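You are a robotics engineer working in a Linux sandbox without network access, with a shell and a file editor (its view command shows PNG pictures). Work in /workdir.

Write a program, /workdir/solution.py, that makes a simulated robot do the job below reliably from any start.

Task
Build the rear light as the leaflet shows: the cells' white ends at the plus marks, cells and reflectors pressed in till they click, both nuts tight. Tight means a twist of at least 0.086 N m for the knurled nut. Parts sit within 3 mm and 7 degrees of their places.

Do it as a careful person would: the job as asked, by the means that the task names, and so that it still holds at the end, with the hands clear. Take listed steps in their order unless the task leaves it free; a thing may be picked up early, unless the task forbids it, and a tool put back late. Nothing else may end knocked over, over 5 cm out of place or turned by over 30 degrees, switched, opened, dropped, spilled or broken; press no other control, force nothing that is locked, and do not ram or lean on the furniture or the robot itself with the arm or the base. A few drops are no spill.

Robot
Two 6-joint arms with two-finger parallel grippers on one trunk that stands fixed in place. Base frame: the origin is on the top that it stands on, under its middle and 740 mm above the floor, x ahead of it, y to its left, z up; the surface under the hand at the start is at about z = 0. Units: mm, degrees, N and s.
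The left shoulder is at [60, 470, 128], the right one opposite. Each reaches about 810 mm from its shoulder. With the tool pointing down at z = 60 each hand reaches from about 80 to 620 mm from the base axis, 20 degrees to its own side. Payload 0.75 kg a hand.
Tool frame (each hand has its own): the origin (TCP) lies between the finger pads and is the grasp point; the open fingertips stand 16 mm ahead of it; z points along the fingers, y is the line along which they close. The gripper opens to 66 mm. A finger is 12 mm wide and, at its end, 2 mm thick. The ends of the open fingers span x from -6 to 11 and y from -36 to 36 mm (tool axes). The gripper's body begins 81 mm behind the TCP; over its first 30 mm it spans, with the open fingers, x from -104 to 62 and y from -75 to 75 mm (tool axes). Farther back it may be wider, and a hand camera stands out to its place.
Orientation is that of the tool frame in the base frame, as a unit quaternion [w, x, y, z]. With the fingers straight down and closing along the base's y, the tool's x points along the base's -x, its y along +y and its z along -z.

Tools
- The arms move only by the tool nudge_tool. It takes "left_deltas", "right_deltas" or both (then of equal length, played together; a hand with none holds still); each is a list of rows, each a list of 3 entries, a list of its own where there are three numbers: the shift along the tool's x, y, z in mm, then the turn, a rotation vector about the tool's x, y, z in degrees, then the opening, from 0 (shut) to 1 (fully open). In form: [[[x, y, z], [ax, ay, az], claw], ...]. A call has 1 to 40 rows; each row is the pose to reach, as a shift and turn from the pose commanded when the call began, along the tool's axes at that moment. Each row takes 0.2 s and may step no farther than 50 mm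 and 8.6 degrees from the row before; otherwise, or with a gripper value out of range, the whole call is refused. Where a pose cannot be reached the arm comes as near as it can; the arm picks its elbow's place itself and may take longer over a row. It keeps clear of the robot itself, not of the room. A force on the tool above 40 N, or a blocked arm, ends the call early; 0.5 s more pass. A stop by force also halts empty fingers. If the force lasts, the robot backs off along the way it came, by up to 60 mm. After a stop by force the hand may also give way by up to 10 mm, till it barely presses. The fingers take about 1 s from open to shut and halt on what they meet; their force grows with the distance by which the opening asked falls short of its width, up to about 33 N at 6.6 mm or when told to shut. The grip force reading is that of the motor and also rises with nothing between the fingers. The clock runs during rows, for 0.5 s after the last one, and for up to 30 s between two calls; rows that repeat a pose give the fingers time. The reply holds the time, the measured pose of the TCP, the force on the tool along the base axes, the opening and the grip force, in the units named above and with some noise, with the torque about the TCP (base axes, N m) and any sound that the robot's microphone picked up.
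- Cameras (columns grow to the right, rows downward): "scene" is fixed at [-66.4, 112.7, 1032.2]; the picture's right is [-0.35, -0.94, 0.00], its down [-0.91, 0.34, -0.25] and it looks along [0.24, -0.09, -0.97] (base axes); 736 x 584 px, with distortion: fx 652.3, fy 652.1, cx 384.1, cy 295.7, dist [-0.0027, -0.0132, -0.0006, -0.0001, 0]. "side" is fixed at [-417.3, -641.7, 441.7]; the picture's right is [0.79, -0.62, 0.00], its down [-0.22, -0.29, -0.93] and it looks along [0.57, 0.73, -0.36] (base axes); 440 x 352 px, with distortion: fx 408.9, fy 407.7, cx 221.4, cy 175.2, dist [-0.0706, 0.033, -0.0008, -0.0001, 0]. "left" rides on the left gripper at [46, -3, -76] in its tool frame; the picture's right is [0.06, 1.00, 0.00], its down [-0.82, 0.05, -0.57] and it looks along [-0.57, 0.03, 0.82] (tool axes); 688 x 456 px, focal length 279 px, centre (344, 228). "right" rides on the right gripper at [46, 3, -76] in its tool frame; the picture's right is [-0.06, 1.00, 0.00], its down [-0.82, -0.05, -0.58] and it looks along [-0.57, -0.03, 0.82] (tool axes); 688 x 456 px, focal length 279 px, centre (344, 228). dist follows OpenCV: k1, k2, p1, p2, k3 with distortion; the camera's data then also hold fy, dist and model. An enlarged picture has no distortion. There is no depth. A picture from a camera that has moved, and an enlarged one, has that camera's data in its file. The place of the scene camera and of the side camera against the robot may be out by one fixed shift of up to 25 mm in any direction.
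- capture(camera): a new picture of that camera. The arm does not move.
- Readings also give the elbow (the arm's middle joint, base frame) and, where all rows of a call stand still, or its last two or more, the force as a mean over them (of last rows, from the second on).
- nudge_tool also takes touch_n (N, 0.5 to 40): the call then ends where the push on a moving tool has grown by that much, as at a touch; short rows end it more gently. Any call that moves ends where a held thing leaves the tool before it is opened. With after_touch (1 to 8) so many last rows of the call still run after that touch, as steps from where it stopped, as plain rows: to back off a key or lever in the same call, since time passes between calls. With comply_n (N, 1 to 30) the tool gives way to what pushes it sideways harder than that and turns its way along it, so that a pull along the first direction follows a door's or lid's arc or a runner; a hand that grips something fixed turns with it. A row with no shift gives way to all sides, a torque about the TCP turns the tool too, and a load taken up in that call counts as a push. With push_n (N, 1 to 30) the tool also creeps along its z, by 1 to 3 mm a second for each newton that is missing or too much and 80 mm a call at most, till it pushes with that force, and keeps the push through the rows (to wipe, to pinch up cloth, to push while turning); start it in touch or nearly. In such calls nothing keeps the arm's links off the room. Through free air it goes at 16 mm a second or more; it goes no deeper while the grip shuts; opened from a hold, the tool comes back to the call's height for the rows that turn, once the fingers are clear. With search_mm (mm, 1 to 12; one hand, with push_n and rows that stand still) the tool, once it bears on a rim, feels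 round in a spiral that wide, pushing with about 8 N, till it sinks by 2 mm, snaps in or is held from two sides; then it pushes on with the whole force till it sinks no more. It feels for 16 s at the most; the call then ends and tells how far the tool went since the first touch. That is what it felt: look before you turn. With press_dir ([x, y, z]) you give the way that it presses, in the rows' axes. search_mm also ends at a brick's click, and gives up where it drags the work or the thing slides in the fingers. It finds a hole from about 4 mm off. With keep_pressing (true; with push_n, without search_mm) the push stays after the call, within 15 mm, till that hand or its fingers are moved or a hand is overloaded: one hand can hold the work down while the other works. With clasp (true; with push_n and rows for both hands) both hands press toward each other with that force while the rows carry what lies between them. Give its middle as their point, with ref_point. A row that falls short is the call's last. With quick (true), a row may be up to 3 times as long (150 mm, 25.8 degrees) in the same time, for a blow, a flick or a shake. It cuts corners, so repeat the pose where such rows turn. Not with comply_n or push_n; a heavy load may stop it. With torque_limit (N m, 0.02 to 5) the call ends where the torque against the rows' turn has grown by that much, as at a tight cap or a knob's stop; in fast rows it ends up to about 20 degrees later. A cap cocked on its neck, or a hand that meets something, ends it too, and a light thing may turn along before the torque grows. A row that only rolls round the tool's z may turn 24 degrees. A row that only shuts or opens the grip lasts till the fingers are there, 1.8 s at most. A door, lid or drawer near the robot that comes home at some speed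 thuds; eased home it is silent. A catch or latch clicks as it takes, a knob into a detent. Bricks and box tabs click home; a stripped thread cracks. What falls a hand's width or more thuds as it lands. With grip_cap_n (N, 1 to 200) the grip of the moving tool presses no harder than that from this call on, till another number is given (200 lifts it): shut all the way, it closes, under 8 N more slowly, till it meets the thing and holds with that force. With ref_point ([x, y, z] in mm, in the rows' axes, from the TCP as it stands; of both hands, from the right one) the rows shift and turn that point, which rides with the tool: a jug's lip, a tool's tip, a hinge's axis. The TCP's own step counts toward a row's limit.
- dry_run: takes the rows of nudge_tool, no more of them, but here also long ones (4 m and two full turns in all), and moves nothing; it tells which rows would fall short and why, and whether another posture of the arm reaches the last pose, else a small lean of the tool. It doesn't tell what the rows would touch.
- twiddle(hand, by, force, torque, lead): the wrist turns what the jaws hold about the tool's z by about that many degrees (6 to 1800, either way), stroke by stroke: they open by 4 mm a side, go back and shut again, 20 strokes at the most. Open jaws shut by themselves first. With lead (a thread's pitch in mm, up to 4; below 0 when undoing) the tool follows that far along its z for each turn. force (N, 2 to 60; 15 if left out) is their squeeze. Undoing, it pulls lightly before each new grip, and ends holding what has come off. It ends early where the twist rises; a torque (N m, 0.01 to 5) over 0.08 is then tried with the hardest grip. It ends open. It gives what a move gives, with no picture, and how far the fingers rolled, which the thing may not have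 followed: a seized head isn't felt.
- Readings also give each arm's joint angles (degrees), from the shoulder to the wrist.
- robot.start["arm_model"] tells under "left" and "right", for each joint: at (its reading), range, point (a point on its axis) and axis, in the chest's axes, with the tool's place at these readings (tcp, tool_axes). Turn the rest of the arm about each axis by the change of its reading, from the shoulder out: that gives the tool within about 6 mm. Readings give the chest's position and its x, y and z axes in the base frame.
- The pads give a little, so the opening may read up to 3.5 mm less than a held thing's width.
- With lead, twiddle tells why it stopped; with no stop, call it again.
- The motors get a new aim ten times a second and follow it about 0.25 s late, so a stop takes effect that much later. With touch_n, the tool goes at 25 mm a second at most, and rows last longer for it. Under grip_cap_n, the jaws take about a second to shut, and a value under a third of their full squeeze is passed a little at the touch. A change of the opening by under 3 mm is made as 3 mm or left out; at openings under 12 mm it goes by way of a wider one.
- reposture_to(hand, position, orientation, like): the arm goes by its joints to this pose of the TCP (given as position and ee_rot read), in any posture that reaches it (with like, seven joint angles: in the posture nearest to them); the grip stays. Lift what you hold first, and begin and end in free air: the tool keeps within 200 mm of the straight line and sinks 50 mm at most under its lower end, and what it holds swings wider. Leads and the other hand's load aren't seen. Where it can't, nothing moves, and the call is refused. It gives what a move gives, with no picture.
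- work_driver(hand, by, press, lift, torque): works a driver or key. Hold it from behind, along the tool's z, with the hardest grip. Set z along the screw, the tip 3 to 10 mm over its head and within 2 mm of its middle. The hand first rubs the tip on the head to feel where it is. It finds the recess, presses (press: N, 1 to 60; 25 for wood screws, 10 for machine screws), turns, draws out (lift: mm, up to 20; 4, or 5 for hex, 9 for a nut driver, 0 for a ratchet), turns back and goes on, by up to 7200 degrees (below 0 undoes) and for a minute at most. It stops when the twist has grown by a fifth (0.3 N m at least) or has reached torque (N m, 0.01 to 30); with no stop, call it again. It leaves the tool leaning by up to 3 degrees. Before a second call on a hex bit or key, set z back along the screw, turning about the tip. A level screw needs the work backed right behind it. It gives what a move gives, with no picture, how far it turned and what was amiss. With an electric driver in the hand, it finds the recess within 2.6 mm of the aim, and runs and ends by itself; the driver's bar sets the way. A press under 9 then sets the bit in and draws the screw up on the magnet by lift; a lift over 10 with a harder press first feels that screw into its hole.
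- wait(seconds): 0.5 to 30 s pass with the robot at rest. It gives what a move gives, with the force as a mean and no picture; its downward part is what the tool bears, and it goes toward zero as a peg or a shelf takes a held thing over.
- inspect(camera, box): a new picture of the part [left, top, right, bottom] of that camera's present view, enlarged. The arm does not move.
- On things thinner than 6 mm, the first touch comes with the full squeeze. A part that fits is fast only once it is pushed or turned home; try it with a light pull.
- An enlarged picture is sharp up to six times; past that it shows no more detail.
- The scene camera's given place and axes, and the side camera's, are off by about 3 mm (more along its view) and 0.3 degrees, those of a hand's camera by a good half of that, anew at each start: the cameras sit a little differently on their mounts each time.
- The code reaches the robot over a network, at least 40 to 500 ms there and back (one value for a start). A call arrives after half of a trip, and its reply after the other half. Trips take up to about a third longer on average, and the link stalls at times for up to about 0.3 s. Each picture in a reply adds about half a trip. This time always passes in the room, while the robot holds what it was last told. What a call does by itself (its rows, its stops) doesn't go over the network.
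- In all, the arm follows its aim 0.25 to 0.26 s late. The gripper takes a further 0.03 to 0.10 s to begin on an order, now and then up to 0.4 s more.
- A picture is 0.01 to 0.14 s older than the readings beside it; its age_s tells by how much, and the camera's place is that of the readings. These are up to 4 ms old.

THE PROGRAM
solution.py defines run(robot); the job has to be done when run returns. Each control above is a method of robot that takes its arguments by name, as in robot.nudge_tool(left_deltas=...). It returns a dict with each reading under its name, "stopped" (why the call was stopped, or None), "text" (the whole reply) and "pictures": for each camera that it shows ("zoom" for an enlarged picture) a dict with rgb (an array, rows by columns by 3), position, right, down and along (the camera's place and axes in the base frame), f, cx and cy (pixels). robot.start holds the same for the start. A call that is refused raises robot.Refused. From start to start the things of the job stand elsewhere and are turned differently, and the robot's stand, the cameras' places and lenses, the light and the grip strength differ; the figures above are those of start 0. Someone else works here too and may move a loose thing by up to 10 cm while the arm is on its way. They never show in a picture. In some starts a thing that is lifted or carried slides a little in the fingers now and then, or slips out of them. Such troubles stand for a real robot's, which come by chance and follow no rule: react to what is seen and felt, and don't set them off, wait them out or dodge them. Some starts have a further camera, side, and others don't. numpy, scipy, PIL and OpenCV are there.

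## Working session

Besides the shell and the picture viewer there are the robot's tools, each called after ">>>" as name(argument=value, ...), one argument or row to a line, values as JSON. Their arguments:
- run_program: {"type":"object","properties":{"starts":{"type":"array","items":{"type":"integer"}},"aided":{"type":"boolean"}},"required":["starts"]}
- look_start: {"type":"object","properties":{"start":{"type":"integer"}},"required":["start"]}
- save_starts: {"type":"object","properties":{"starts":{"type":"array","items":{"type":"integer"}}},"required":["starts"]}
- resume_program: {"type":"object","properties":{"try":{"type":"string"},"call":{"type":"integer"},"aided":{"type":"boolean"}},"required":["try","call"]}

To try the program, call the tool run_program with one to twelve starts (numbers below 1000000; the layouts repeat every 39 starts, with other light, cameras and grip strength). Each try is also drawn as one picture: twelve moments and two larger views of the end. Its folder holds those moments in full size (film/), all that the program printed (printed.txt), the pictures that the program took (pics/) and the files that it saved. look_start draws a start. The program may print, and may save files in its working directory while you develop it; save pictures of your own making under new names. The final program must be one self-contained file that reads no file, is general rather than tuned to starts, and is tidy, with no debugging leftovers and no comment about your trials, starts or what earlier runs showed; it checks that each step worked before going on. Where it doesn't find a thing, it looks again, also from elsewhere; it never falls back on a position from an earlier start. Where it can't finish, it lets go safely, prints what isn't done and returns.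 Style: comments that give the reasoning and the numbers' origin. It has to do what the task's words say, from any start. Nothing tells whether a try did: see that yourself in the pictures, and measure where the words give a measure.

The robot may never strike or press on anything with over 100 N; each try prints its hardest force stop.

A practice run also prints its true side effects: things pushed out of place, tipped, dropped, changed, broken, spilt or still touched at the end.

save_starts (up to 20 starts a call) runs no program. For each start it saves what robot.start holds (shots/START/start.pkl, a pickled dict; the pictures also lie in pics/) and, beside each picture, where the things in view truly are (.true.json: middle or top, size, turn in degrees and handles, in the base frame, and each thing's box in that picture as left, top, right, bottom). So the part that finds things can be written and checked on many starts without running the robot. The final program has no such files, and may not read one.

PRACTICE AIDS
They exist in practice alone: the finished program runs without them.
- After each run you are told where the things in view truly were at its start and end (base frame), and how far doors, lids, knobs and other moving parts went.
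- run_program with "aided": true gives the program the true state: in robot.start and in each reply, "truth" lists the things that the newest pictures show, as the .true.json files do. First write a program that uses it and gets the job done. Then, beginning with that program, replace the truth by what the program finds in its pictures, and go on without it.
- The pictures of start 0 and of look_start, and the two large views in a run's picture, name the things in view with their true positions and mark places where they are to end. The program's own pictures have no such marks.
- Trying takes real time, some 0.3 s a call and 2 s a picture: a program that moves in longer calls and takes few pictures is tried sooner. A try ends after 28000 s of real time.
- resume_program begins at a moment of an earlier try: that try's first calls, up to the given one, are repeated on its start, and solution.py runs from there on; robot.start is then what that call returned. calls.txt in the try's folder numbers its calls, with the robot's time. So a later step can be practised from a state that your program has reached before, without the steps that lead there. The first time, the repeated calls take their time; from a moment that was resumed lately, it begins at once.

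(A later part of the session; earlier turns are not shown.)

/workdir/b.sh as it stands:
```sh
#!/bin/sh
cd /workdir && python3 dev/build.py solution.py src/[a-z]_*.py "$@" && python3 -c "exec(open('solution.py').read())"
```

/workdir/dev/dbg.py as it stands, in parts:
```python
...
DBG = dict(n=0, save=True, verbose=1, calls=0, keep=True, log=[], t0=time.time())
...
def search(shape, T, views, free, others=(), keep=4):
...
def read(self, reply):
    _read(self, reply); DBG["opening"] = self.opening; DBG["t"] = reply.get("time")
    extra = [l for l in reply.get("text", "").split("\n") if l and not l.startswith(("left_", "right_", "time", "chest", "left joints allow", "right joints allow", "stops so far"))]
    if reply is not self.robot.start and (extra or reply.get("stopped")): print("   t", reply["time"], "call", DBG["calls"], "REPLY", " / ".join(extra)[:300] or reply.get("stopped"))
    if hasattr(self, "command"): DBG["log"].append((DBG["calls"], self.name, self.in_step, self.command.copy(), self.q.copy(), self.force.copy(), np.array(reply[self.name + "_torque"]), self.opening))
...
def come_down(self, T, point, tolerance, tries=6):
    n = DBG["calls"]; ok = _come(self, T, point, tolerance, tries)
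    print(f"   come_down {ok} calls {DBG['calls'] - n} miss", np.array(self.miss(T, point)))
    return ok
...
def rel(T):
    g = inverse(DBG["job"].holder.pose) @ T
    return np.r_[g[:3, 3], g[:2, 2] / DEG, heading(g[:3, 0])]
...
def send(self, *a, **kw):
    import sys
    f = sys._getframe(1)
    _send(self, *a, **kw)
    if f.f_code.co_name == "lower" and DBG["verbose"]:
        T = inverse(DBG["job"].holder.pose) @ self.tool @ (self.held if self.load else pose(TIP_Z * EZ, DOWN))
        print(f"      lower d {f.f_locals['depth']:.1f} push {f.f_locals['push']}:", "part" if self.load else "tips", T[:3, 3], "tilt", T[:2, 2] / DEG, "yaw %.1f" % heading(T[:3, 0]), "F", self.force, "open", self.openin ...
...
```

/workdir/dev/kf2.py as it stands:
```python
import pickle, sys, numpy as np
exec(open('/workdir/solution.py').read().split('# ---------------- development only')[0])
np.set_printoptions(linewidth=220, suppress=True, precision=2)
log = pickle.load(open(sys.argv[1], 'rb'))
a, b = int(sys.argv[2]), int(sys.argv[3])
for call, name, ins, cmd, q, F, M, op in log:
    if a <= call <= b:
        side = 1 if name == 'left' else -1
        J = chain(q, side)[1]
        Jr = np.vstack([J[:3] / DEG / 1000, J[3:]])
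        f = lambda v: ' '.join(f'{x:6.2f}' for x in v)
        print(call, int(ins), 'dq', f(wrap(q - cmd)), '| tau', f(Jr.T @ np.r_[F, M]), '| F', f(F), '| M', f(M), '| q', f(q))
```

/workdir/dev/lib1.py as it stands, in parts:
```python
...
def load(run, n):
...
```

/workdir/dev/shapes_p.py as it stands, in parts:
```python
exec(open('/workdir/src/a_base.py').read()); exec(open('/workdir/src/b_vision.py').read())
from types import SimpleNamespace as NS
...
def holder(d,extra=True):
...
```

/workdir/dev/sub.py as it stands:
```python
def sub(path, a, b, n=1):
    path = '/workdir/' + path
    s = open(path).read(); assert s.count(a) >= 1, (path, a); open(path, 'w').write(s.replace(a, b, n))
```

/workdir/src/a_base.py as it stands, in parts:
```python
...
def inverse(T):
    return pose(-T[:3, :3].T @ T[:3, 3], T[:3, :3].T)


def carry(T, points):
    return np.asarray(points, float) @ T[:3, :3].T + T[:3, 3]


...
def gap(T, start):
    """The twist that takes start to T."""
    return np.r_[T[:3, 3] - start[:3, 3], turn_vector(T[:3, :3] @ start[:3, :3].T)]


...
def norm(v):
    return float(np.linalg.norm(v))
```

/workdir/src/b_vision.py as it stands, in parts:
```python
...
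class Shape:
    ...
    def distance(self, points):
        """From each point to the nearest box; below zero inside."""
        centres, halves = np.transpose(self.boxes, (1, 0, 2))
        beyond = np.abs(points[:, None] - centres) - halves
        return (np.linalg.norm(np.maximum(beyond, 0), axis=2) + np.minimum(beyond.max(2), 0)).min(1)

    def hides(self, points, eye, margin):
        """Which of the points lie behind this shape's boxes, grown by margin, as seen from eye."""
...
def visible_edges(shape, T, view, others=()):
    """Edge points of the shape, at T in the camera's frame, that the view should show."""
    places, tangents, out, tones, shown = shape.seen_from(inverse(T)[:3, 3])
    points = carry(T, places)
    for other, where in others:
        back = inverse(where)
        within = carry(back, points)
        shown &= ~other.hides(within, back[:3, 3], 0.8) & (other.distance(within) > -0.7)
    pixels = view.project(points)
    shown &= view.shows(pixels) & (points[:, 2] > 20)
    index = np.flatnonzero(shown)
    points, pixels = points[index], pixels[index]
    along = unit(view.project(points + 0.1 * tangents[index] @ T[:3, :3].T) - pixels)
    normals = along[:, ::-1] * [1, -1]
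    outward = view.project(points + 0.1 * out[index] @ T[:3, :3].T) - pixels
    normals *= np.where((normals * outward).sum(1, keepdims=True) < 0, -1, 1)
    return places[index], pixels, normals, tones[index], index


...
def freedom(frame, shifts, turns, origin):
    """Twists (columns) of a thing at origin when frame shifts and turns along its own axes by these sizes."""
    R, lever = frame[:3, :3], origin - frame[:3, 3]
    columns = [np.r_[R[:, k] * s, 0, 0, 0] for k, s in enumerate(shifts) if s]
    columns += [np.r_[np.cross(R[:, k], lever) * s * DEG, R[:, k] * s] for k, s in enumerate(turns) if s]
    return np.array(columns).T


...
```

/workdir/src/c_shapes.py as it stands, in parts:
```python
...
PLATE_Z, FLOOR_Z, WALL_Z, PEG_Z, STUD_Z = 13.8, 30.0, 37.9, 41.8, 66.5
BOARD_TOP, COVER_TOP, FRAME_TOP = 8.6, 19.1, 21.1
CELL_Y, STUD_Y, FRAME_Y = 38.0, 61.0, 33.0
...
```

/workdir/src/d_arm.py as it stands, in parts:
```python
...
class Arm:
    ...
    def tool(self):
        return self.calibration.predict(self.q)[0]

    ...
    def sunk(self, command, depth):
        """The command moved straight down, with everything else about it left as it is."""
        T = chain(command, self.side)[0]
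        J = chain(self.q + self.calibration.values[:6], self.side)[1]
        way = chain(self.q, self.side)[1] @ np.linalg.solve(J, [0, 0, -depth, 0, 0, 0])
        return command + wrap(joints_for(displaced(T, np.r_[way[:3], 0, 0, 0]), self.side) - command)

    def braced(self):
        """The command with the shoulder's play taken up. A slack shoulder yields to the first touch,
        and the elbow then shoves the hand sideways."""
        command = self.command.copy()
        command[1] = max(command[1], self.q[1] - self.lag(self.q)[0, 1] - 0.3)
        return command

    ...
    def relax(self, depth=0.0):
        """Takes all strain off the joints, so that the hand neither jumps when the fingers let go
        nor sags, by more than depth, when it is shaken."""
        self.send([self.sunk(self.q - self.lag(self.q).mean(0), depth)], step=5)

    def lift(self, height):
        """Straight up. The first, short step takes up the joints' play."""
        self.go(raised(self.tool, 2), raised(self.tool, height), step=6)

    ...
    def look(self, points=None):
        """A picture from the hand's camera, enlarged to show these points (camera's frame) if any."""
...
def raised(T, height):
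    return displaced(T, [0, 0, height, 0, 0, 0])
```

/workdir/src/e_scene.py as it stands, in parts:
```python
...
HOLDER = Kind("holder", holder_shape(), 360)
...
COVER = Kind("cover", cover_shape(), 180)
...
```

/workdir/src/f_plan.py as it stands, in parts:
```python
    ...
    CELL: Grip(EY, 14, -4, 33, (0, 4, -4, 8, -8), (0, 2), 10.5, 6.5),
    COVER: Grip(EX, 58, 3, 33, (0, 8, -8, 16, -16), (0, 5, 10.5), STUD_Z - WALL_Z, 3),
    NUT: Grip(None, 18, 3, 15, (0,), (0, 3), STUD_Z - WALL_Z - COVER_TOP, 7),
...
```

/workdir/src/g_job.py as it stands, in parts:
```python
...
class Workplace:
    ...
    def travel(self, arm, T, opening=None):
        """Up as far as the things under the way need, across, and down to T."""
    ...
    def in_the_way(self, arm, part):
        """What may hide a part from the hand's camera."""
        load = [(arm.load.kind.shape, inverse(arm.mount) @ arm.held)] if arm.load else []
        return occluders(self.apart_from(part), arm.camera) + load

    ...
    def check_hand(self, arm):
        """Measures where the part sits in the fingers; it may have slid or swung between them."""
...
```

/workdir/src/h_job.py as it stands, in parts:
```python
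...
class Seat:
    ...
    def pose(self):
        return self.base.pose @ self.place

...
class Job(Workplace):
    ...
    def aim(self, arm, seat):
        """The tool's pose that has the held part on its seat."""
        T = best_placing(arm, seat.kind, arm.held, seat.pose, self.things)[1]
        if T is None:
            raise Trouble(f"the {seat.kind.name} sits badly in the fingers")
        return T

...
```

```bash
cd /workdir && cat > dev/fs.py <<'EOF'
import pickle, sys, numpy as np
np.set_printoptions(linewidth=220, suppress=True, precision=2)
for d in sys.argv[1:]:
    log = pickle.load(open(d + '/log.pkl', 'rb'))
    F = np.array([r[5] for r in log]); h = np.linalg.norm(F[:, :2], axis=1)
    print(d, len(F), 'horizontal force pct', np.percentile(h, [50, 75, 90, 97]))
EOF
python3 dev/fs.py runs/028_* runs/033_*; grep -n "" runs/033_start55/calls.txt | sed -n 240,262p | cut -c1-260; python3 dev/kf2.py runs/033_start55/log.pkl 262 300 | cut -c1-130
```

```text
runs/028_start47 884 horizontal force pct [ 2.69  6.93 14.58 21.28]
runs/028_start55 812 horizontal force pct [ 7.74 11.92 16.57 22.36]
runs/028_start57 716 horizontal force pct [ 3.94  9.27 21.12 26.08]
runs/028_start58 717 horizontal force pct [ 3.04  7.94 16.95 23.95]
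runs/028_start72 613 horizontal force pct [ 3.18  7.65 14.85 21.72]
runs/028_start76 932 horizontal force pct [ 3.6   8.4  16.11 21.99]
runs/033_start55 779 horizontal force pct [ 2.84  5.68 13.95 22.48]
240:240 350.1 s capture
241:241 351.8 s nudge_tool
242:242 352.6 s nudge_tool
243:243 353.4 s nudge_tool
244:244 354.2 s nudge_tool
245:245 355.0 s nudge_tool
246:246 357.5 s nudge_tool
247:247 358.3 s nudge_tool
248:248 359.1 s nudge_tool
249:249 359.9 s nudge_tool
250:250 360.8 s nudge_tool
251:251 360.9 s inspect
252:252 362.3 s nudge_tool
253:253 363.5 s nudge_tool
254:254 364.7 s nudge_tool
255:255 365.9 s nudge_tool
256:256 367.2 s nudge_tool
257:257 368.2 s nudge_tool
258:258 369.2 s nudge_tool
259:259 370.4 s nudge_tool
260:260 371.8 s nudge_tool
261:261 373.2 s nudge_tool
262:262 375.4 s nudge_tool
262 1 dq   0.09   2.31   0.64  -0.10   0.25  -0.21 | tau  -0.27   3.54   1.47  -0.04  -0.72  -0.00 | F   1.50   1.40  -7.90 | M   
263 1 dq   0.03   2.10   0.90  -0.06   0.01  -0.14 | tau   0.18   3.02   0.84  -0.02  -0.70  -0.05 | F   1.80   3.70  -6.10 | M  -
264 1 dq  -0.00   1.86   1.20  -0.03  -0.52  -0.23 | tau  -0.40   2.97   1.66  -0.18  -0.29  -0.01 | F   0.70  -0.50  -6.60 | M   
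267 1 dq   0.06   0.53   0.27  -0.19   0.10  -0.16 | tau   0.04  -1.92  -2.32  -0.12  -0.75  -0.00 | F   2.60   4.80   4.20 | M  -
268 1 dq   0.02   0.30   0.12  -0.17   0.19  -0.28 | tau   0.44  -2.08  -1.67   0.05  -0.13  -0.01 | F   0.40   2.50   4.70 | M  -
269 1 dq   0.07   0.61   0.05  -0.08   0.26  -0.26 | tau  -0.05  -1.83  -2.25  -0.17  -0.74  -0.00 | F   2.70   4.60   4.00 | M  -
270 1 dq   0.06   0.54   0.10  -0.09   0.19  -0.17 | tau  -0.04  -1.72  -2.27  -0.19  -0.82  -0.02 | F   2.90   4.90   3.70 | M  -
271 1 dq   0.06   0.17   0.22  -0.06   0.15  -0.28 | tau   0.67  -1.96  -1.59   0.10  -0.15  -0.04 | F   0.00   2.60   4.40 | M  -
272 1 dq   0.02   0.42   0.08  -0.14   0.25  -0.06 | tau   0.03  -2.16  -2.21   0.02  -0.53   0.01 | F   2.10   3.90   4.80 | M  -
273 1 dq   0.01   0.56  -0.10  -0.17   0.63  -0.06 | tau  -0.47  -1.27   0.05  -0.24   0.83  -0.01 | F  -0.60  -2.90   3.30 | M  -
274 1 dq  -0.01   0.67  -0.25  -0.28   0.59   0.10 | tau  -0.05  -2.10  -2.18  -0.25  -0.57  -0.05 | F   2.30   3.70   4.50 | M  -
275 1 dq  -0.01   0.67  -0.16  -0.40   0.53   0.36 | tau   0.30  -2.15  -2.37  -0.09  -0.67  -0.03 | F   2.00   4.70   4.60 | M  -
276 1 dq  -0.00   0.47  -0.06  -0.39   0.40   0.33 | tau   0.24  -1.90  -1.83  -0.07  -0.36  -0.03 | F   1.30   3.20   4.20 | M  -
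277 1 dq   0.00   0.55   0.11  -0.01   0.18   0.01 | tau   0.19  -1.20  -1.93  -0.08  -0.79  -0.02 | F   2.40   5.00   2.70 | M  -
278 1 dq   0.00   0.47   0.01   0.13   0.35  -0.12 | tau  -0.18  -1.08  -0.29   0.03   0.33   0.03 | F  -0.40  -1.30   2.40 | M  -
279 1 dq   0.00   0.40  -0.08   0.06   0.56  -0.13 | tau  -0.44  -2.31  -1.84  -0.11  -0.21   0.03 | F   1.90   1.70   5.00 | M  -
281 1 dq   0.06   0.44   0.29  -0.04  -0.02  -0.14 | tau   0.18  -2.00  -2.37  -0.08  -0.77   0.02 | F   2.30   4.90   4.30 | M  -
282 1 dq   0.06   0.56   0.29  -0.14   0.15  -0.21 | tau   0.42  -1.28  -0.77   0.03   0.07  -0.02 | F  -0.60   0.60   2.80 | M  -
283 1 dq   0.02   0.58  -0.06   0.27   0.52  -0.20 | tau  -0.06  -2.23  -2.09  -0.01  -0.41   0.01 | F   1.90   3.20   4.90 | M  -
284 1 dq   0.06   0.45  -0.11   0.33   0.55  -0.20 | tau   0.72  -1.85  -1.60   0.31  -0.19   0.01 | F   0.00   3.00   4.20 | M  -
285 1 dq   0.04   0.48  -0.20   0.33   0.62  -0.25 | tau   0.27  -1.92  -1.53   0.19  -0.13   0.05 | F   0.50   2.20   4.30 | M  -
287 1 dq   0.03   0.44   0.26  -0.10   0.06  -0.21 | tau   0.16  -1.64  -2.30  -0.13  -0.85  -0.01 | F   2.70   5.40   3.60 | M  -
288 1 dq   0.00   0.61   0.33  -0.18   0.13  -0.16 | tau  -0.07   0.55   3.03  -0.10   1.95  -0.04 | F  -5.60 -10.30  -1.00 | M   
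289 1 dq  -0.13   2.14  -0.06  -0.08   0.39   0.30 | tau   0.21  -0.11  -4.26   0.01  -3.19   0.01 | F   8.40  15.70  -0.40 | M  -
290 1 dq   0.07   0.51   0.06   0.21   0.20  -0.32 | tau   0.56  -1.67  -2.28   0.27  -0.89   0.02 | F   1.80   5.50   3.40 | M  -
291 1 dq   0.04   0.33   0.15   0.21   0.13  -0.36 | tau   0.49  -2.04  -1.92   0.26  -0.36   0.02 | F   0.80   3.50   4.50 | M  -
292 1 dq   0.00   0.42   0.22   0.08   0.10  -0.19 | tau   0.15  -1.36  -1.81  -0.11  -0.60  -0.00 | F   2.00   4.20   3.10 | M  -
293 1 dq  -0.17   0.45  -0.00   0.18   0.40   0.34 | tau  -0.61  -1.28  -0.66  -0.10   0.29   0.05 | F   1.00  -0.40   3.20 | M  -
294 1 dq  -0.19   0.50  -0.36   0.17   0.69   0.38 | tau  -0.20  -1.85  -1.57   0.00  -0.21   0.08 | F   1.40   2.00   4.10 | M  -
295 1 dq  -0.04   0.41   0.41  -0.52  -0.05   0.22 | tau  -0.28  -1.71  -2.00  -0.35  -0.59  -0.05 | F   2.80   3.70   3.70 | M  -
296 1 dq  -0.04   0.43   0.44  -0.52  -0.06   0.22 | tau  -0.09  -1.61  -1.87  -0.22  -0.54  -0.04 | F   2.30   3.60   3.50 | M  -
297 1 dq   0.02   0.54   0.03   0.05   0.30  -0.09 | tau  -0.08  -0.37   0.84  -0.08   0.68  -0.02 | F  -2.20  -4.30   0.50 | M   
298 1 dq  -0.08   0.60  -0.12   0.06   0.55   0.16 | tau  -0.43  -2.10  -1.88  -0.15  -0.29   0.01 | F   2.30   2.40   4.70 | M  -
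299 1 dq  -0.12   0.48  -0.06  -0.15   0.46  -0.18 | tau  -0.19  -1.77  -1.86  -0.24  -0.42  -0.04 | F   2.30   3.20   4.00 | M  -
300 1 dq  -0.14   0.41  -0.01   0.14   0.48   0.20 | tau  -0.15  -1.77  -1.63  -0.01  -0.26   0.06 | F   1.60   2.50   4.00 | M  -
```

```bash
cd /workdir && ls runs | tail -8; sed -n 1,75p runs/032_*/printed.txt | cut -c1-150
```

```text
028_start58
028_start72
028_start76
029_start55
030_start55
031_start55
032_start55
033_start55
### 270 -20 plain start
   start 10.8 [-0.98 -0.13 23.18  0.07  0.03] dq [-0.05  1.99  0.34  0.01  0.06  0.25] F [ 10.1 -21.7   2.2]
   sink 11.7 [-1.68  0.38 19.68  0.07  0.05] dq [-0.01  1.82  0.73  0.02 -0.16  0.25] F [  9.3 -22.3   2.2]
   sink 12.5 [-1.29 -0.39 19.1  -0.2  -0.07] dq [-0.01  1.79  0.33  0.02 -0.02  0.25] F [  8.3 -20.3   1.8]
   sink 13.3 [-1.76  0.54 14.98 -0.01  0.02] dq [-0.01  1.75  0.61  0.02 -0.06  0.25] F [  8.9 -21.4   1.9]
   sink 14.1 [-1.39 -0.07 13.98 -0.19 -0.1 ] dq [-0.    1.74  0.24 -0.01  0.1   0.25] F [  8.5 -18.2   2.8]
   sink 15.1 [-1.62  0.78  8.99 -0.02 -0.03] dq [-0.01  1.74  0.63 -0.02 -0.1   0.25] F [  6.7 -14.4  -0.4]
   sink 16.1 [-1.59  0.24  7.68 -0.19 -0.1 ] dq [ 0.    1.71  0.36 -0.01  0.02  0.25] F [  7.3 -18.7   1.9]
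   sink 17.1 [-1.7   0.56  4.28 -0.17 -0.09] dq [ 0.    1.68  0.5  -0.01 -0.06  0.25] F [  7.9 -18.8   1.8]
   sink 18.1 [-1.71  0.59  2.6  -0.24 -0.12] dq [ 0.    1.6   0.38 -0.01  0.06  0.25] F [  7.4 -17.1   1.8]
   fing 19.4 [-1.79  0.64  2.59 -0.25 -0.13] dq [ 0.01  1.57  0.43 -0.01  0.02 -0.15] F [  5.4  -12.47   0.44]
   fing 20.6 [-2.2   1.08  2.88 -0.14 -0.07] dq [ 0.03  1.53  0.45 -0.    0.17 -0.15] F [ 2.27 -4.46 -2.05]
### 270 -20 comply start
   start 23.2 [ 0.83  2.04 20.67  0.56  0.03] dq [ 0.14 -0.11  0.82  0.    0.02  0.35] F [ 0.1 -1.9  4.4]
   sink 24.0 [ 0.62  2.27 16.59  0.66  0.07] dq [ 0.15 -0.07  0.95  0.01 -0.05  0.35] F [ 1.8 -2.7  4.5]
   sink 24.8 [ 0.81  1.98 14.8   0.57  0.03] dq [ 0.14 -0.06  0.71  0.    0.09  0.34] F [ 1.3 -2.2  5.2]
   sink 25.7 [ 0.51  2.39 10.5   0.67  0.08] dq [ 0.16 -0.07  0.98  0.01 -0.07  0.34] F [ 1.8 -3.3  4.5]
   sink 26.6 [0.62 2.18 8.28 0.6  0.05] dq [ 0.15 -0.08  0.84  0.01  0.    0.34] F [ 0.8 -2.2  4.6]
   sink 27.6 [0.64 2.52 5.58 0.66 0.07] dq [ 0.14 -0.1   0.82  0.    0.11  0.34] F [-1.   0.2  3.9]
   sink 28.6 [ 1.01  2.16  2.89  0.51 -0.  ] dq [ 0.12 -0.12  0.79 -0.   -0.01  0.34] F [-0.2 -2.1  4.7]
   sink 29.6 [ 0.7   2.59 -0.79  0.62  0.05] dq [ 0.13 -0.11  0.92 -0.   -0.01  0.33] F [ 1.7 -3.1  5. ]
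   sink 30.6 [ 0.9   2.3  -3.1   0.53  0.01] dq [ 0.12 -0.13  0.81 -0.    0.    0.33] F [ 0.5 -1.2  4.4]
   fing 31.8 [ 0.79  2.89 -5.2   0.63  0.05] dq [ 0.11 -0.13  1.22 -0.01 -0.29 -0.07] F [ 1.17 -2.95  3.87]
   fing 33.0 [ 0.61  3.06 -5.82  0.73  0.09] dq [ 0.12 -0.07  1.23 -0.   -0.26 -0.07] F [-2.82  5.53  0.75]
### 270 -20 take up
   start 36.0 [-0.99 -0.35 22.28 -0.2   0.01] dq [-0.17  1.5   1.42  0.29 -0.64 -0.45] F [  9.6 -22.5   1.8]
   taken 36.9 [-0.59  0.16 22.49 -0.11 -0.16] dq [-0.15  0.52  1.52  0.1  -0.65 -0.45] F [-1.2  4.5 -1.9]
   sink 37.7 [-0.49 -0.04 20.5  -0.15 -0.18] dq [-0.16  0.57  1.25  0.1  -0.47 -0.46] F [  4.6 -10.6   3.3]
   sink 38.5 [-0.2  -0.6  18.5  -0.32 -0.25] dq [-0.16  0.58  1.02  0.09 -0.44 -0.46] F [ 3.5 -9.   3.1]
   sink 39.3 [-0.58  0.06 14.38 -0.12 -0.16] dq [-0.15  0.61  1.18  0.1  -0.42 -0.46] F [  4.2 -11.4   3.1]
   sink 40.1 [-0.58 -0.14 11.58 -0.2  -0.19] dq [-0.14  0.61  1.14  0.1  -0.46 -0.46] F [ 4.1 -9.9  3.1]
   sink 41.1 [-0.09 -0.16  9.68 -0.29 -0.25] dq [-0.19  0.57  1.01  0.09 -0.39 -0.46] F [ 3.8 -9.3  3.3]
   sink 42.1 [-0.77  0.33  5.98 -0.18 -0.18] dq [-0.15  0.54  1.2   0.1  -0.42 -0.47] F [ 3.8 -7.2  2.9]
   sink 43.1 [-0.69  0.18  3.59 -0.22 -0.2 ] dq [-0.15  0.55  1.06  0.1  -0.34 -0.47] F [ 3.7 -8.5  4. ]
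   sink 44.2 [-0.88  0.26  0.79 -0.24 -0.21] dq [-0.13  0.51  1.1   0.11 -0.36 -0.47] F [ 3.6 -9.2  3.5]
   fing 45.4 [-0.79  0.18 -0.51 -0.31 -0.24] dq [-0.14  0.5   1.37  0.1  -0.69 -0.47] F [ 4.5  -9.74  3.18]
   fing 46.6 [-2.27  1.26 -0.42  0.12 -0.15] dq [-0.    0.48  1.39  0.02 -0.26 -0.27] F [-2.05  5.28 -1.48]
### 260 60 plain start
   start 51.6 [-1.88  2.45 18.87  0.3   0.14] dq [-0.16 -0.34  1.47 -0.01 -0.83 -0.15] F [ 0.7 -1.6  4.8]
   sink 52.4 [-1.7   2.47 16.7   0.26  0.11] dq [-0.18 -0.39  1.39 -0.02 -0.75 -0.15] F [ 0.8 -0.8  5.2]
   sink 53.2 [-1.98  2.54 13.17  0.23  0.11] dq [-0.16 -0.4   1.52 -0.01 -0.89 -0.15] F [ 0.6 -0.9  4.7]
   sink 54.0 [-2.22  2.8   8.9   0.51  0.34] dq [-0.18 -0.16  1.4   0.08 -0.66 -0.15] F [-2.   4.4  0.9]
   sink 54.9 [-2.11  2.68  6.88  0.68  0.41] dq [-0.19 -0.05  1.03  0.08 -0.23 -0.15] F [-0.9  0.6  4.1]
   sink 55.9 [-2.09  2.35  3.07  0.7   0.43] dq [-0.17  0.07  1.    0.08 -0.29 -0.15] F [ 1.3 -2.1  4. ]
   sink 56.9 [-2.19  2.65  0.99  0.69  0.43] dq [-0.18 -0.03  0.98  0.08 -0.18 -0.15] F [ 1.  -1.6  5.8]
   sink 57.9 [-2.08  2.05 -2.41  0.69  0.43] dq [-0.16  0.11  0.84  0.09 -0.17 -0.15] F [ 1.3 -2.3  4.6]
   sink 58.9 [-2.09  2.26 -5.13  0.6   0.39] dq [-0.17  0.    0.96  0.09 -0.28 -0.15] F [ 0.6 -1.3  4.5]
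   fing 59.9 [-2.2   2.75 -6.63  0.61  0.38] dq [-0.18  0.    1.26  0.08 -0.58 -0.15] F [ 1.73 -2.53  4.1 ]
   fing 61.1 [-2.2   2.76 -6.82  0.63  0.39] dq [-0.18  0.02  1.26  0.08 -0.59 -0.15] F [-0.15  1.29  2.71]
### 260 60 comply start
   start 64.3 [-0.47  2.34 18.88  0.61  0.08] dq [ 0.14 -0.17  1.5   0.   -0.83 -0.05] F [ 0.3 -1.5  3.8]
   sink 65.2 [-0.3   2.38 16.38  0.59  0.06] dq [ 0.12 -0.19  1.43 -0.01 -0.77 -0.05] F [ 0.6 -0.8  4.4]
   sink 66.0 [-0.29  2.27 12.98  0.64  0.09] dq [ 0.13 -0.1   1.38 -0.   -0.75 -0.05] F [ 0.8 -1.1  3.2]
   sink 66.8 [-0.39  2.28 10.67  0.57  0.06] dq [ 0.14 -0.19  1.37  0.   -0.74 -0.05] F [ 0.1 -1.5  4.2]
   sink 67.6 [-0.48  2.45  7.57  0.55  0.05] dq [ 0.14 -0.22  1.45  0.   -0.8  -0.05] F [ 0.8 -2.7  4.4]
   sink 68.6 [-0.56  2.55  3.79  0.69  0.03] dq [ 0.17 -0.11  1.43 -0.08 -0.78 -0.06] F [ 1.2 -1.3  4.9]
   sink 69.6 [-0.47  2.28  0.89  0.7   0.03] dq [ 0.18 -0.05  1.32 -0.08 -0.72 -0.06] F [ 0.4 -1.1  4.6]
   sink 70.6 [-0.36  2.25 -2.62  0.64  0.01] dq [ 0.17 -0.04  1.4  -0.08 -0.88 -0.06] F [ 0.6 -0.5  4.7]
   sink 71.6 [-0.28  2.28 -5.22  0.58 -0.03] dq [ 0.16 -0.09  1.42 -0.09 -0.91 -0.06] F [-0.1 -2.3  4.3]
   fing 72.8 [-0.57  2.56 -6.41  0.62  0.31] dq [ 0.05  0.03  1.46  0.21 -0.88 -0.26] F [-0.34  0.34  3.73]
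   fing 74.1 [-0.58  2.57 -6.7   0.65  0.32] dq [ 0.05  0.06  1.47  0.21 -0.89 -0.26] F [ 0.16 -0.92  3.46]
### 260 60 take up
   start 77.1 [-0.61  2.57 18.79  0.39  0.16] dq [ 0.07 -0.16  1.75  0.18 -1.09 -0.04] F [ 0.  -1.2  4.2]
   taken 77.9 [-0.69  2.53 18.46  0.4   0.17] dq [ 0.08 -0.13  1.78  0.18 -1.13 -0.04] F [-0.5 -1.   3.5]
   sink 78.7 [-0.86  2.57 15.09  0.42  0.23] dq [ 0.08 -0.09  1.79  0.22 -1.14 -0.04] F [ 0.9 -0.9  4.3]
   sink 79.5 [-0.48  2.17 12.59  0.4   0.21] dq [ 0.06 -0.02  1.59  0.22 -1.04 -0.05] F [ 0.5 -1.6  4.6]
   sink 80.4 [-0.47  2.26  9.49  0.36  0.19] dq [ 0.06 -0.04  1.64  0.21 -1.11 -0.05] F [ 1.  -1.   4.4]
   sink 81.2 [-0.76  2.45  6.27  0.42  0.22] dq [ 0.08 -0.03  1.66  0.22 -1.08 -0.05] F [ 0.7 -1.2  4.6]
   sink 82.2 [-0.37  2.25  3.48  0.44  0.22] dq [ 0.05  0.05  1.5   0.21 -0.98 -0.05] F [ 0.6 -1.8  4.4]
   sink 83.2 [-0.38  2.18  0.18  0.45  0.23] dq [ 0.05  0.1   1.49  0.21 -1.01 -0.05] F [-0.1 -1.3  4.7]
   sink 84.2 [-0.57  2.46 -2.41  0.38  0.2 ] dq [ 0.06 -0.02  1.6   0.22 -1.07 -0.05] F [ 0.9 -2.1  4.2]
   sink 85.2 [-0.57  2.55 -6.62  0.45  0.23] dq [ 0.05  0.1   1.65  0.21 -1.17 -0.06] F [ 1.  -1.3  4.1]
   fing 86.4 [-0.56  2.44 -7.22  0.39  0.2 ] dq [ 0.06  0.11  1.76  0.22 -1.36 -0.06] F [ 0.5  -1.61  3.74]
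   fing 87.7 [-0.08  3.26 -7.32  0.57  0.07] dq [ 0.04  0.09  1.82  0.01 -1.28 -0.06] F [-0.4   1.55  2.08]
### 330 150 plain start
```

```bash
cd /workdir && cat > /tmp/e2.py <<'EOF'
exec(open('dev/sub.py').read())
sub('src/b_vision.py', '''        shown &= ~other.hides(within, back[:3, 3], 0.8) & (other.distance(within) > -0.7)
''', '''        shown &= other.distance(within) > -0.7
        for margin in (0.8, -0.7):           # the second is for points that touch the other thing
            shown &= ~other.hides(within, back[:3, 3], margin)
''')
sub('src/f_plan.py', "(0, 5, 10.5), STUD_Z - WALL_Z, 3),", "(0, 5, 10.5), STUD_Z - WALL_Z - COVER_TOP + 3, 3),")
EOF
python3 /tmp/e2.py; ls runs/033_start55/state*; cat > dev/x9.py <<'EOF'
DBG["resume"] = "/workdir/runs/033_start55/state0235.pkl"
def build(self):
    arm = self.busy; seat = self.seats[COVER][0]
    ends = np.array([[0, STUD_Y, 0], [0, -STUD_Y, 0]])
    self.travel(arm, raised(self.aim(arm, seat), 30)); self.check_hand(arm)
    def where():
        T = inverse(self.holder.pose) @ arm.tool @ arm.held
        e = carry(T, ends); e = e[np.argsort(e[:, 1])]
        return f"near {e[0, :2] + [0, STUD_Y]} far {e[1, :2] - [0, STUD_Y]} z {e[:, 2]} F {arm.force[2]:.1f}"
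    DBG["verbose"] = 0
    for k, (dx, dy, dyaw) in enumerate([(0,0,0),(1,0,0),(-1,0,0),(0,1,0),(0,-1,0),(2,0,0),(1,1,0),(1,-1,0),(0.7,0,.6),(0.7,0,-.6),(0,0,0),(1,0,0),(-1,-1,0),(-1,1,0),(0.5,2,0),(0.5,-2,0),(3,0,0),(-2,0,0)]):
        off = self.holder.pose @ pose((dx, dy, 0), yaw=dyaw) @ inverse(self.holder.pose)
        T = off @ self.aim(arm, seat)
        arm.come_down(raised(T, 14.5), carry(arm.held, ends), 0.5)
        if k in (0, 10):
            DBG["verbose"] = 1
            seen = inverse(arm.camera) @ self.holder.pose
            fit = search(HOLDER.shape, seen, [arm.look()], freedom(seen, (1, 1, .3), (.1, .1, .5), seen[:3, 3]), self.in_the_way(arm, self.holder))
            print("holder seen at", rel(arm.camera @ fit.pose))
            DBG["verbose"] = 0
        print("###", dx, dy, dyaw, where())
        command, z0 = arm.braced(), arm.tool[2, 3]
        for d in (2, 4, 6, 8, 10, 12):
            arm.send([arm.sunk(command, d)], step=4, hold=1); print("      ", d, where())
        ok = (arm.tool @ arm.held)[2, 3] < 43
        print("   OK" if ok else "   STUCK")
        arm.relax(); arm.lift(22)
        h = arm.held.copy(); self.check_hand(arm); print("   swing", gap(arm.held, h))
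Job.build = build
Job.withdraw = lambda self: None
EOF
./b.sh dev/dbg.py dev/x9.py
```

```text
runs/033_start55/state0016.pkl
runs/033_start55/state0043.pkl
runs/033_start55/state0069.pkl
runs/033_start55/state0074.pkl
runs/033_start55/state0088.pkl
runs/033_start55/state0114.pkl
runs/033_start55/state0119.pkl
runs/033_start55/state0150.pkl
runs/033_start55/state0172.pkl
runs/033_start55/state0177.pkl
runs/033_start55/state0191.pkl
runs/033_start55/state0212.pkl
runs/033_start55/state0218.pkl
runs/033_start55/state0235.pkl
runs/033_start55/state0262.pkl
runs/033_start55/state0312.pkl
runs/033_start55/state0333.pkl
runs/033_start55/state0375.pkl
runs/033_start55/state0433.pkl
runs/033_start55/state0483.pkl
runs/033_start55/state0488.pkl
runs/033_start55/state0501.pkl
runs/033_start55/state0548.pkl
runs/033_start55/state0626.pkl
runs/033_start55/state0642.pkl
runs/033_start55/state0686.pkl
runs/033_start55/state0775.pkl
runs/033_start55/state0792.pkl
runs/033_start55/state0819.pkl
runs/033_start55/state0835.pkl
runs/033_start55/state0848.pkl
runs/033_start55/state0897.pkl
```

>>> resume_program(
  try="033_start55",
  call=235,
  aided=true,
)

```text
start 55: the program ran to its end; ended at 778 s after 396 calls; force stops 0; side effects: rl cover is still touched; picture: runs/034_start55/film.png
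truly, at the start (base frame, mm): diode board middle [421.0, -77.0, 7.0], turned -156.0 degrees; mirror cup middle [233.0, -42.0, 5.0], turned 125.0 degrees; light cover middle [347.0, -212.0, 11.0], turned 165.0 degrees; battery cell middle [171.0, 202.0, 7.0], turned 13.0 degrees; prism reflector middle [311.0, -297.0, 5.0], turned -95.0 degrees; knurled nut middle [197.0, -181.0, 6.0], turned 104.0 degrees; battery cell middle [407.0, 52.0, 7.0], turned 121.0 degrees; prism reflector middle [328.0, -431.0, 5.0], turned 178.0 degrees; knurled nut middle [75.0, -214.0, 6.0], turned 58.0 degrees; rear light leaflet middle [597.0, -25.0, 133.0], turned -99.0 degrees
truly, at the end (base frame, mm): diode board middle [309.0, -40.0, 37.0], turned -90.0 degrees; mirror cup middle [309.0, -40.0, 44.0], turned 126.0 degrees; light cover middle [308.0, -36.0, 85.0], turned -90.0 degrees; battery cell middle [310.0, -2.0, 39.0], turned -90.0 degrees; prism reflector middle [311.0, -297.0, 5.0], turned -95.0 degrees; knurled nut middle [197.0, -181.0, 6.0], turned 104.0 degrees; battery cell middle [311.0, -78.0, 40.0], turned -89.0 degrees; prism reflector middle [328.0, -431.0, 5.0], turned 178.0 degrees; knurled nut middle [75.0, -214.0, 6.0], turned 58.0 degrees; rear light leaflet middle [597.0, -25.0, 133.0], turned -99.0 degrees; scrap tray middle [265.0, 850.0, 15.0], turned -90.0 degrees; rusty sprocket middle [400.0, 870.0, 6.0], turned -80.0 degrees; new sprocket middle [290.0, 1010.0, 6.0], turned -65.0 degrees
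3 44.5 ] F 10.5
   STUCK
   swing [ 0.2  -0.   -0.07  0.06  1.48 -0.04]
   come_down True calls 8 miss [ 0.41 -0.24  0.42]
### 0.5 2 0 near [0.48 2.4 ] far [0.6 2.4] z [51.76 52.56] F 2.8
       2 near [-0.38  2.04] far [-0.62  2.04] z [49.81 50.25] F 3.1
       4 near [0.04 1.73] far [-0.04  1.73] z [49.54 49.94] F 5.4
       6 near [0.82 1.29] far [1.05 1.29] z [46.9 47.3] F 4.4
       8 near [0.82 1.3 ] far [1.15 1.29] z [45.82 46.37] F 7.7
       10 near [0.82 1.29] far [1.15 1.29] z [45.73 46.26] F 11.8
       12 near [0.92 1.23] far [1.34 1.22] z [45.34 46.  ] F 14.6
   STUCK
   swing [ 0.05  0.   -0.03 -0.02  0.49  0.01]
   come_down True calls 24 miss [0.33 0.46 0.18]
### 0.5 -2 0 near [ 0.44 -2.11] far [ 0.19 -2.11] z [52.9  52.82] F 4.5
       2 near [ 0.03 -2.42] far [-0.16 -2.42] z [50.69 50.43] F 4.3
       4 near [ 0.14 -2.38] far [ 0.03 -2.38] z [50.09 49.93] F 8.3
       6 near [ 0.75 -1.58] far [ 0.78 -1.58] z [49.66 49.96] F 11.4
       8 near [ 0.77 -0.44] far [ 0.62 -0.44] z [45.61 45.97] F 5.0
       10 near [ 0.5  -0.42] far [ 0.27 -0.42] z [45.08 45.54] F 9.3
       12 near [ 0.51 -0.3 ] far [ 0.35 -0.3 ] z [44.51 45.1 ] F 10.6
   STUCK
   swing [ 0.17  0.   -0.06  0.01  1.34 -0.03]
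   come_down True calls 10 miss [ 0.56 -0.76  0.19]
### 3 0 0 near [2.55 0.29] far [2.52 0.29] z [51.83 51.44] F 4.2
       2 near [2.73 0.28] far [2.63 0.28] z [50.11 49.75] F 4.1
       4 near [1.83 0.71] far [1.73 0.71] z [47.68 47.21] F 4.7
       6 near [2.09 0.45] far [2.2  0.45] z [45.72 45.25] F 4.6
       8 near [1.99 0.53] far [1.94 0.53] z [44.07 43.52] F 5.2
       10 near [2.08 0.57] far [2.17 0.57] z [41.47 41.08] F 4.1
       12 near [1.96 0.46] far [2.12 0.46] z [39.92 39.42] F 4.8
   OK
   swing [ 0.   -0.   -0.   -0.03  0.01  0.02]
   come_down True calls 10 miss [ 0.41 -0.18  0.09]
### -2 0 0 near [-2.12  0.39] far [-2.13  0.39] z [52.31 52.13] F 5.3
       2 near [-1.82  0.7 ] far [-1.92  0.7 ] z [50.19 49.97] F 3.3
       4 near [-1.72  0.81] far [-1.78  0.81] z [49.87 49.7 ] F 7.4
       6 near [-1.48  1.36] far [-1.25  1.36] z [49.53 49.84] F 10.9
       8 near [-1.13  2.18] far [-0.46  2.17] z [49.19 50.2 ] F 13.3
       10 near [-0.69  2.71] far [-0.11  2.71] z [48.97 50.37] F 14.1
       12 near [-0.24  3.4 ] far [0.6  3.38] z [48.73 50.61] F 16.0
   STUCK
   swing [ 0.12  0.02 -0.08 -0.17  1.16  0.01]
not done: cover (0 of 1 fitted)
not done: knurled nut (0 of 2 fitted)
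not done: reflector (0 of 2 fitted)
END calls 631 real 515
```

```bash
cd /workdir && grep -v "come_down\|^       2 \|^      12 " runs/034_start55/printed.txt | cut -c1-110 | head -125
```

```text
   [49] check_hand cover share 0.85 n 144 strain 0.1 moved [ 0.01  0.01  0.02  0.04 -0.06 -0.03]
   [50] build holder share 1.00 n 16 strain 0.9 moved [-0.81 -0.06  0.    0.   -0.07  0.1 ]
holder seen at [ 0.01  0.04 -0.18 -0.03 -0.15 -0.2 ]
### 0 0 0 near [-0.49 -0.04] far [-0.62 -0.04] z [52.56 52.72] F 4.2
       4 near [ 0.2 -0.4] far [ 0.35 -0.4 ] z [48.03 47.71] F 4.2
       6 near [0.29 0.25] far [0.43 0.25] z [47.12 46.94] F 5.6
       8 near [ 0.65 -0.16] far [ 0.75 -0.16] z [45.88 45.71] F 8.0
       10 near [0.56 0.1 ] far [1.31 0.1 ] z [45.47 45.5 ] F 10.6
       12 near [0.48 0.57] far [1.4  0.56] z [44.8 45. ] F 10.4
   STUCK
   swing [ 0.19 -0.02 -0.03  0.05  1.03  0.08]
### 1 0 0 near [1.14 0.51] far [1.04 0.51] z [54.06 53.81] F 4.2
       4 near [0.87 0.23] far [0.75 0.23] z [49.58 49.28] F 4.9
       6 near [0.87 0.14] far [0.76 0.14] z [47.22 46.82] F 5.3
       8 near [1.05 0.14] far [0.98 0.14] z [45.74 45.31] F 4.3
       10 near [1.03 0.69] far [0.91 0.69] z [43.13 42.93] F 4.3
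       12 near [1.03 0.6 ] far [0.92 0.6 ] z [41.3  40.95] F 4.2
   OK
   swing [-0.01  0.01  0.01 -0.    0.    0.03]
### -1 0 0 near [-1.33 -0.55] far [-1.25 -0.55] z [53.09 53.05] F 4.1
       4 near [-1.11 -0.39] far [-1.   -0.39] z [50.06 50.06] F 7.7
       6 near [-0.94 -0.11] far [ 0.17 -0.11] z [48.95 49.33] F 9.4
       8 near [-0.94 -0.2 ] far [ 0.18 -0.21] z [48.1  48.57] F 9.3
       10 near [-0.53  0.12] far [0.63 0.11] z [46.75 47.47] F 8.5
       12 near [-0.6   0.25] far [0.55 0.25] z [45.38 46.05] F 10.3
   STUCK
   swing [ 0.63  0.01 -0.1  -0.    4.57  0.2 ]
### 0 1 0 near [0.3  0.74] far [0.45 0.74] z [52.15 52.06] F 4.9
       4 near [0.11 0.56] far [0.29 0.56] z [47.63 47.32] F 3.1
       6 near [0.66 0.58] far [1.02 0.58] z [45.88 45.68] F 7.5
       8 near [0.68 0.62] far [1.05 0.62] z [45.82 45.7 ] F 9.8
       10 near [0.76 0.59] far [1.16 0.59] z [45.55 45.6 ] F 12.6
       12 near [0.98 0.61] far [1.3 0.6] z [44.84 45.03] F 13.6
   STUCK
   swing [ 0.18 -0.03 -0.03  0.1   1.09  0.  ]
### 0 -1 0 near [-0.17 -0.75] far [-0.14 -0.75] z [52.54 52.96] F 3.8
       4 near [ 0.47 -0.63] far [ 0.69 -0.63] z [48.51 48.97] F 4.1
       6 near [ 0.19 -0.91] far [ 0.43 -0.91] z [46.22 46.64] F 4.1
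       8 near [ 0.2  -0.87] far [ 0.46 -0.88] z [45.71 46.11] F 7.1
       10 near [ 0.17 -0.56] far [ 1.15 -0.57] z [45.6  46.21] F 9.5
       12 near [ 0.31 -0.21] far [ 1.5  -0.22] z [44.42 45.35] F 11.2
   STUCK
   swing [ 0.19 -0.02 -0.02  0.16  1.77  0.04]
### 2 0 0 near [ 1.75 -0.37] far [ 2.   -0.37] z [51.88 51.5 ] F 3.8
       4 near [ 2.07 -0.01] far [ 2.45 -0.02] z [48.26 48.09] F 4.2
       6 near [1.96 0.51] far [2.07 0.51] z [46.5  46.41] F 4.1
       8 near [1.85 0.44] far [2.14 0.44] z [44.03 43.91] F 4.4
       10 near [1.47 0.06] far [1.79 0.06] z [41.66 41.46] F 4.8
       12 near [1.68 0.2 ] far [2.07 0.2 ] z [40.37 40.3 ] F 3.9
   OK
   swing [ 0.05 -0.01 -0.03  0.01  0.    0.01]
### 1 1 0 near [1.36 0.7 ] far [1.47 0.7 ] z [51.82 51.51] F 4.1
       4 near [1.13 0.13] far [1.37 0.12] z [47.29 46.83] F 4.9
       6 near [1.39 0.59] far [1.68 0.59] z [45.92 45.74] F 4.2
       8 near [1.43 0.27] far [1.8  0.27] z [43.72 43.33] F 3.9
       10 near [1.74 0.59] far [2.18 0.59] z [42.33 42.11] F 4.0
       12 near [ 1.15 -0.08] far [ 1.6  -0.08] z [39.35 38.84] F 3.0
   OK
   swing [-0.06 -0.    0.03  0.02  0.02  0.01]
### 1 -1 0 near [ 0.68 -0.96] far [ 1.29 -0.97] z [53.19 52.9 ] F 4.7
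       4 near [ 0.82 -0.88] far [ 1.29 -0.89] z [48.61 48.65] F 3.8
       6 near [ 0.74 -0.96] far [ 1.26 -0.96] z [46.93 47.13] F 3.9
       8 near [ 0.6  -0.72] far [ 1.12 -0.72] z [45.65 45.96] F 7.9
       10 near [ 0.47 -0.52] far [ 1.65 -0.53] z [45.37 45.84] F 10.4
       12 near [ 0.57 -0.31] far [ 1.99 -0.32] z [45.11 45.7 ] F 10.9
   STUCK
   swing [ 0.07  0.    0.01 -0.    0.8   0.02]
### 0.7 0 0.6 near [1.54 0.5 ] far [-0.05  0.49] z [52.62 52.62] F 4.2
       4 near [1.63 0.09] far [0.23 0.09] z [48.49 48.5 ] F 5.2
       6 near [ 1.39 -0.44] far [ 0.16 -0.45] z [46.03 45.89] F 5.7
       8 near [ 1.37 -0.56] far [ 0.15 -0.56] z [45.6  45.36] F 9.4
       10 near [ 1.66 -0.45] far [ 0.34 -0.45] z [42.27 42.03] F 3.9
       12 near [ 1.6  -0.22] far [ 0.29 -0.22] z [40.44 40.21] F 4.6
   OK
   swing [ 0.03  0.01 -0.04  0.04  0.08  0.03]
### 0.7 0 -0.6 near [0.38 0.09] far [1.75 0.08] z [52.68 52.85] F 4.6
       4 near [ 0.15 -0.7 ] far [ 1.46 -0.71] z [48.15 48.15] F 4.2
       6 near [ 0.19 -0.28] far [ 1.53 -0.29] z [45.87 45.99] F 4.9
       8 near [ 0.17 -0.17] far [ 1.96 -0.18] z [45.54 45.73] F 7.7
       10 near [0.18 0.15] far [2.2  0.13] z [45.36 45.71] F 11.2
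       12 near [0.14 0.21] far [2.21 0.19] z [43.79 44.43] F 10.6
   STUCK
   swing [ 0.07 -0.04  0.06  0.13  2.29 -0.04]
   [61] build holder share 1.00 n 13 strain 1.0 moved [-1.01  0.02  0.05 -0.   -0.07  0.06]
holder seen at [ 0.15  0.42  0.02  0.01 -0.17 -0.17]
### 0 0 0 near [-1.02 -0.01] far [-0.62 -0.01] z [52.16 52.39] F 4.4
       4 near [0.23 0.07] far [0.36 0.07] z [48.63 48.82] F 6.1
       6 near [ 0.31 -0.02] far [ 0.49 -0.02] z [46.27 46.15] F 5.2
       8 near [0.23 0.01] far [0.44 0.01] z [45.61 45.59] F 7.1
       10 near [0.33 0.34] far [1.06 0.33] z [44.34 44.65] F 9.6
       12 near [0.45 0.55] far [1.22 0.55] z [43.75 44.24] F 10.5
   STUCK
   swing [ 0.23 -0.03 -0.06  0.17  2.13 -0.06]
### 1 0 0 near [ 0.89 -0.1 ] far [ 1.05 -0.1 ] z [52.55 53.17] F 4.5
       4 near [ 1.14 -0.  ] far [ 1.45 -0.01] z [49.11 49.55] F 3.4
       6 near [1.38 0.57] far [1.73 0.57] z [46.22 46.81] F 3.8
       8 near [1.04 0.15] far [1.64 0.15] z [45.36 45.87] F 9.4
       10 near [1.07 0.4 ] far [1.94 0.39] z [44.72 45.47] F 10.5
       12 near [1.35 0.07] far [1.58 0.07] z [40.31 40.87] F 4.6
   OK
   swing [ 0.14 -0.   -0.07  0.06  0.99 -0.02]
### -1 -1 0 near [-0.64 -1.41] far [-0.53 -1.41] z [53.09 52.98] F 4.6
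       4 near [ 0.01 -0.9 ] far [-0.12 -0.9 ] z [49.47 49.72] F 6.9
       6 near [ 0.24 -0.42] far [ 0.34 -0.42] z [48.34 48.86] F 5.9
       8 near [ 0.36 -0.22] far [ 0.4  -0.23] z [46.65 47.52] F 5.2
       10 near [ 0.24 -0.57] far [ 0.49 -0.57] z [45.18 45.99] F 9.1
       12 near [ 0.26 -0.54] far [ 0.53 -0.54] z [45.04 45.91] F 10.5
   STUCK
   swing [ 0.03 -0.   -0.01 -0.02  0.34  0.01]
### -1 1 0 near [-0.95  0.75] far [-0.49  0.75] z [53.62 53.25] F 4.9
       4 near [-0.63  0.47] far [0.11 0.47] z [49.98 49.58] F 7.4
       6 near [-0.03  0.44] far [0.46 0.44] z [47.78 47.33] F 4.9
       8 near [0.12 0.31] far [0.51 0.31] z [45.74 45.15] F 6.8
       10 near [0.2  0.71] far [1.34 0.71] z [45.56 45.31] F 9.7
       12 near [0.17 0.99] far [1.33 0.98] z [44.53 44.5 ] F 10.5
   STUCK
   swing [ 0.2  -0.   -0.07  0.06  1.48 -0.04]
### 0.5 2 0 near [0.48 2.4 ] far [0.6 2.4] z [51.76 52.56] F 2.8
       4 near [0.04 1.73] far [-0.04  1.73] z [49.54 49.94] F 5.4
       6 near [0.82 1.29] far [1.05 1.29] z [46.9 47.3] F 4.4
       8 near [0.82 1.3 ] far [1.15 1.29] z [45.82 46.37] F 7.7
       10 near [0.82 1.29] far [1.15 1.29] z [45.73 46.26] F 11.8
       12 near [0.92 1.23] far [1.34 1.22] z [45.34 46.  ] F 14.6
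   STUCK
   swing [ 0.05  0.   -0.03 -0.02  0.49  0.01]
```

```bash
cd /workdir && grep -B4 -A3 "### 0 0 0" runs/034_start55/printed.txt | cut -c1-110; sed -n 87,91p runs/033_start55/printed.txt; sed -n 112,116p runs/033_start55/printed.txt; ls runs/034_start55/pics | head; cat runs/034_start55/pics/$(ls runs/034_start55/pics | grep json | sed -n 5p) | head -50; cat start0/pics/000_right.json
```

```text
   [49] check_hand cover share 0.85 n 144 strain 0.1 moved [ 0.01  0.01  0.02  0.04 -0.06 -0.03]
   come_down True calls 5 miss [0.42 0.38 0.19]
   [50] build holder share 1.00 n 16 strain 0.9 moved [-0.81 -0.06  0.    0.   -0.07  0.1 ]
holder seen at [ 0.01  0.04 -0.18 -0.03 -0.15 -0.2 ]
### 0 0 0 near [-0.49 -0.04] far [-0.62 -0.04] z [52.56 52.72] F 4.2
       2 near [ 0.86 -0.03] far [ 0.64 -0.03] z [50.91 50.65] F 3.8
       4 near [ 0.2 -0.4] far [ 0.35 -0.4 ] z [48.03 47.71] F 4.2
       6 near [0.29 0.25] far [0.43 0.25] z [47.12 46.94] F 5.6
--
   swing [ 0.07 -0.04  0.06  0.13  2.29 -0.04]
   come_down True calls 3 miss [ 0.32 -0.18  0.25]
   [61] build holder share 1.00 n 13 strain 1.0 moved [-1.01  0.02  0.05 -0.   -0.07  0.06]
holder seen at [ 0.15  0.42  0.02  0.01 -0.17 -0.17]
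### 0 0 0 near [-1.02 -0.01] far [-0.62 -0.01] z [52.16 52.39] F 4.4
       2 near [-0.26 -0.24] far [ 0.04 -0.24] z [50.43 50.38] F 3.8
       4 near [0.23 0.07] far [0.36 0.07] z [48.63 48.82] F 6.1
       6 near [ 0.31 -0.02] far [ 0.49 -0.02] z [46.27 46.15] F 5.2
== make_fast cell[309. -90.] | call 172 t 259.9 real 222
== inspect_seat cell[309. -90.] | call 172 t 259.9 real 222
   [36] sight_holder holder share 0.93 n 224 strain 0.5 moved [-0.09 -0.09  0.06  0.04  0.    0.04]
   [37] check_place cell share 0.98 n 102 strain 0.9 moved [ 0.27 -0.54 -0.65  0.18 -0.03  0.06]
   seat [  0.81 -38.13  39.88  -0.17  11.9   -0.02] offset [0.82 0.58 0.18] ([311.0, -78.0, 40.0], -90.0, 12)
== make_fast cell[309. -14.] | call 212 t 309.2 real 264
== inspect_seat cell[309. -14.] | call 212 t 309.2 real 264
   [44] sight_holder holder share 0.94 n 199 strain 0.3 moved [ 0.12  0.06  0.01 -0.03 -0.    0.  ]
   [45] check_place cell share 1.00 n 97 strain 0.6 moved [ 0.32 -0.27  0.38 -0.39  0.   -0.05]
   seat [  0.01  37.79  38.68   0.39 -11.92   0.12] offset [ 0.21 -0.62  0.39] ([310.0, -2.0, 39.0], -90.0, 18)
269_zoom.json
269_zoom.png
270_left.json
270_left.png
271_right.json
271_right.png
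275_zoom.json
275_zoom.png
281_right.json
281_right.png
{"position": [300.1, -80.1, 144.4], "right": [-0.9955, 0.0661, -0.0678], "down": [0.0163, 0.8241, 0.5661], "along": [0.0933, 0.5624, -0.8215], "f": 278.9, "cx": 344.0, "cy": 228.0, "age_s": 0.042}{"position": [293.6, -91.1, 312.9], "right": [0.0565, 0.9983, -0.0145], "down": [0.8226, -0.0384, 0.5673], "along": [0.5658, -0.044, -0.8234], "f": 278.9, "cx": 344.0, "cy": 228.0, "age_s": 0.097}
```

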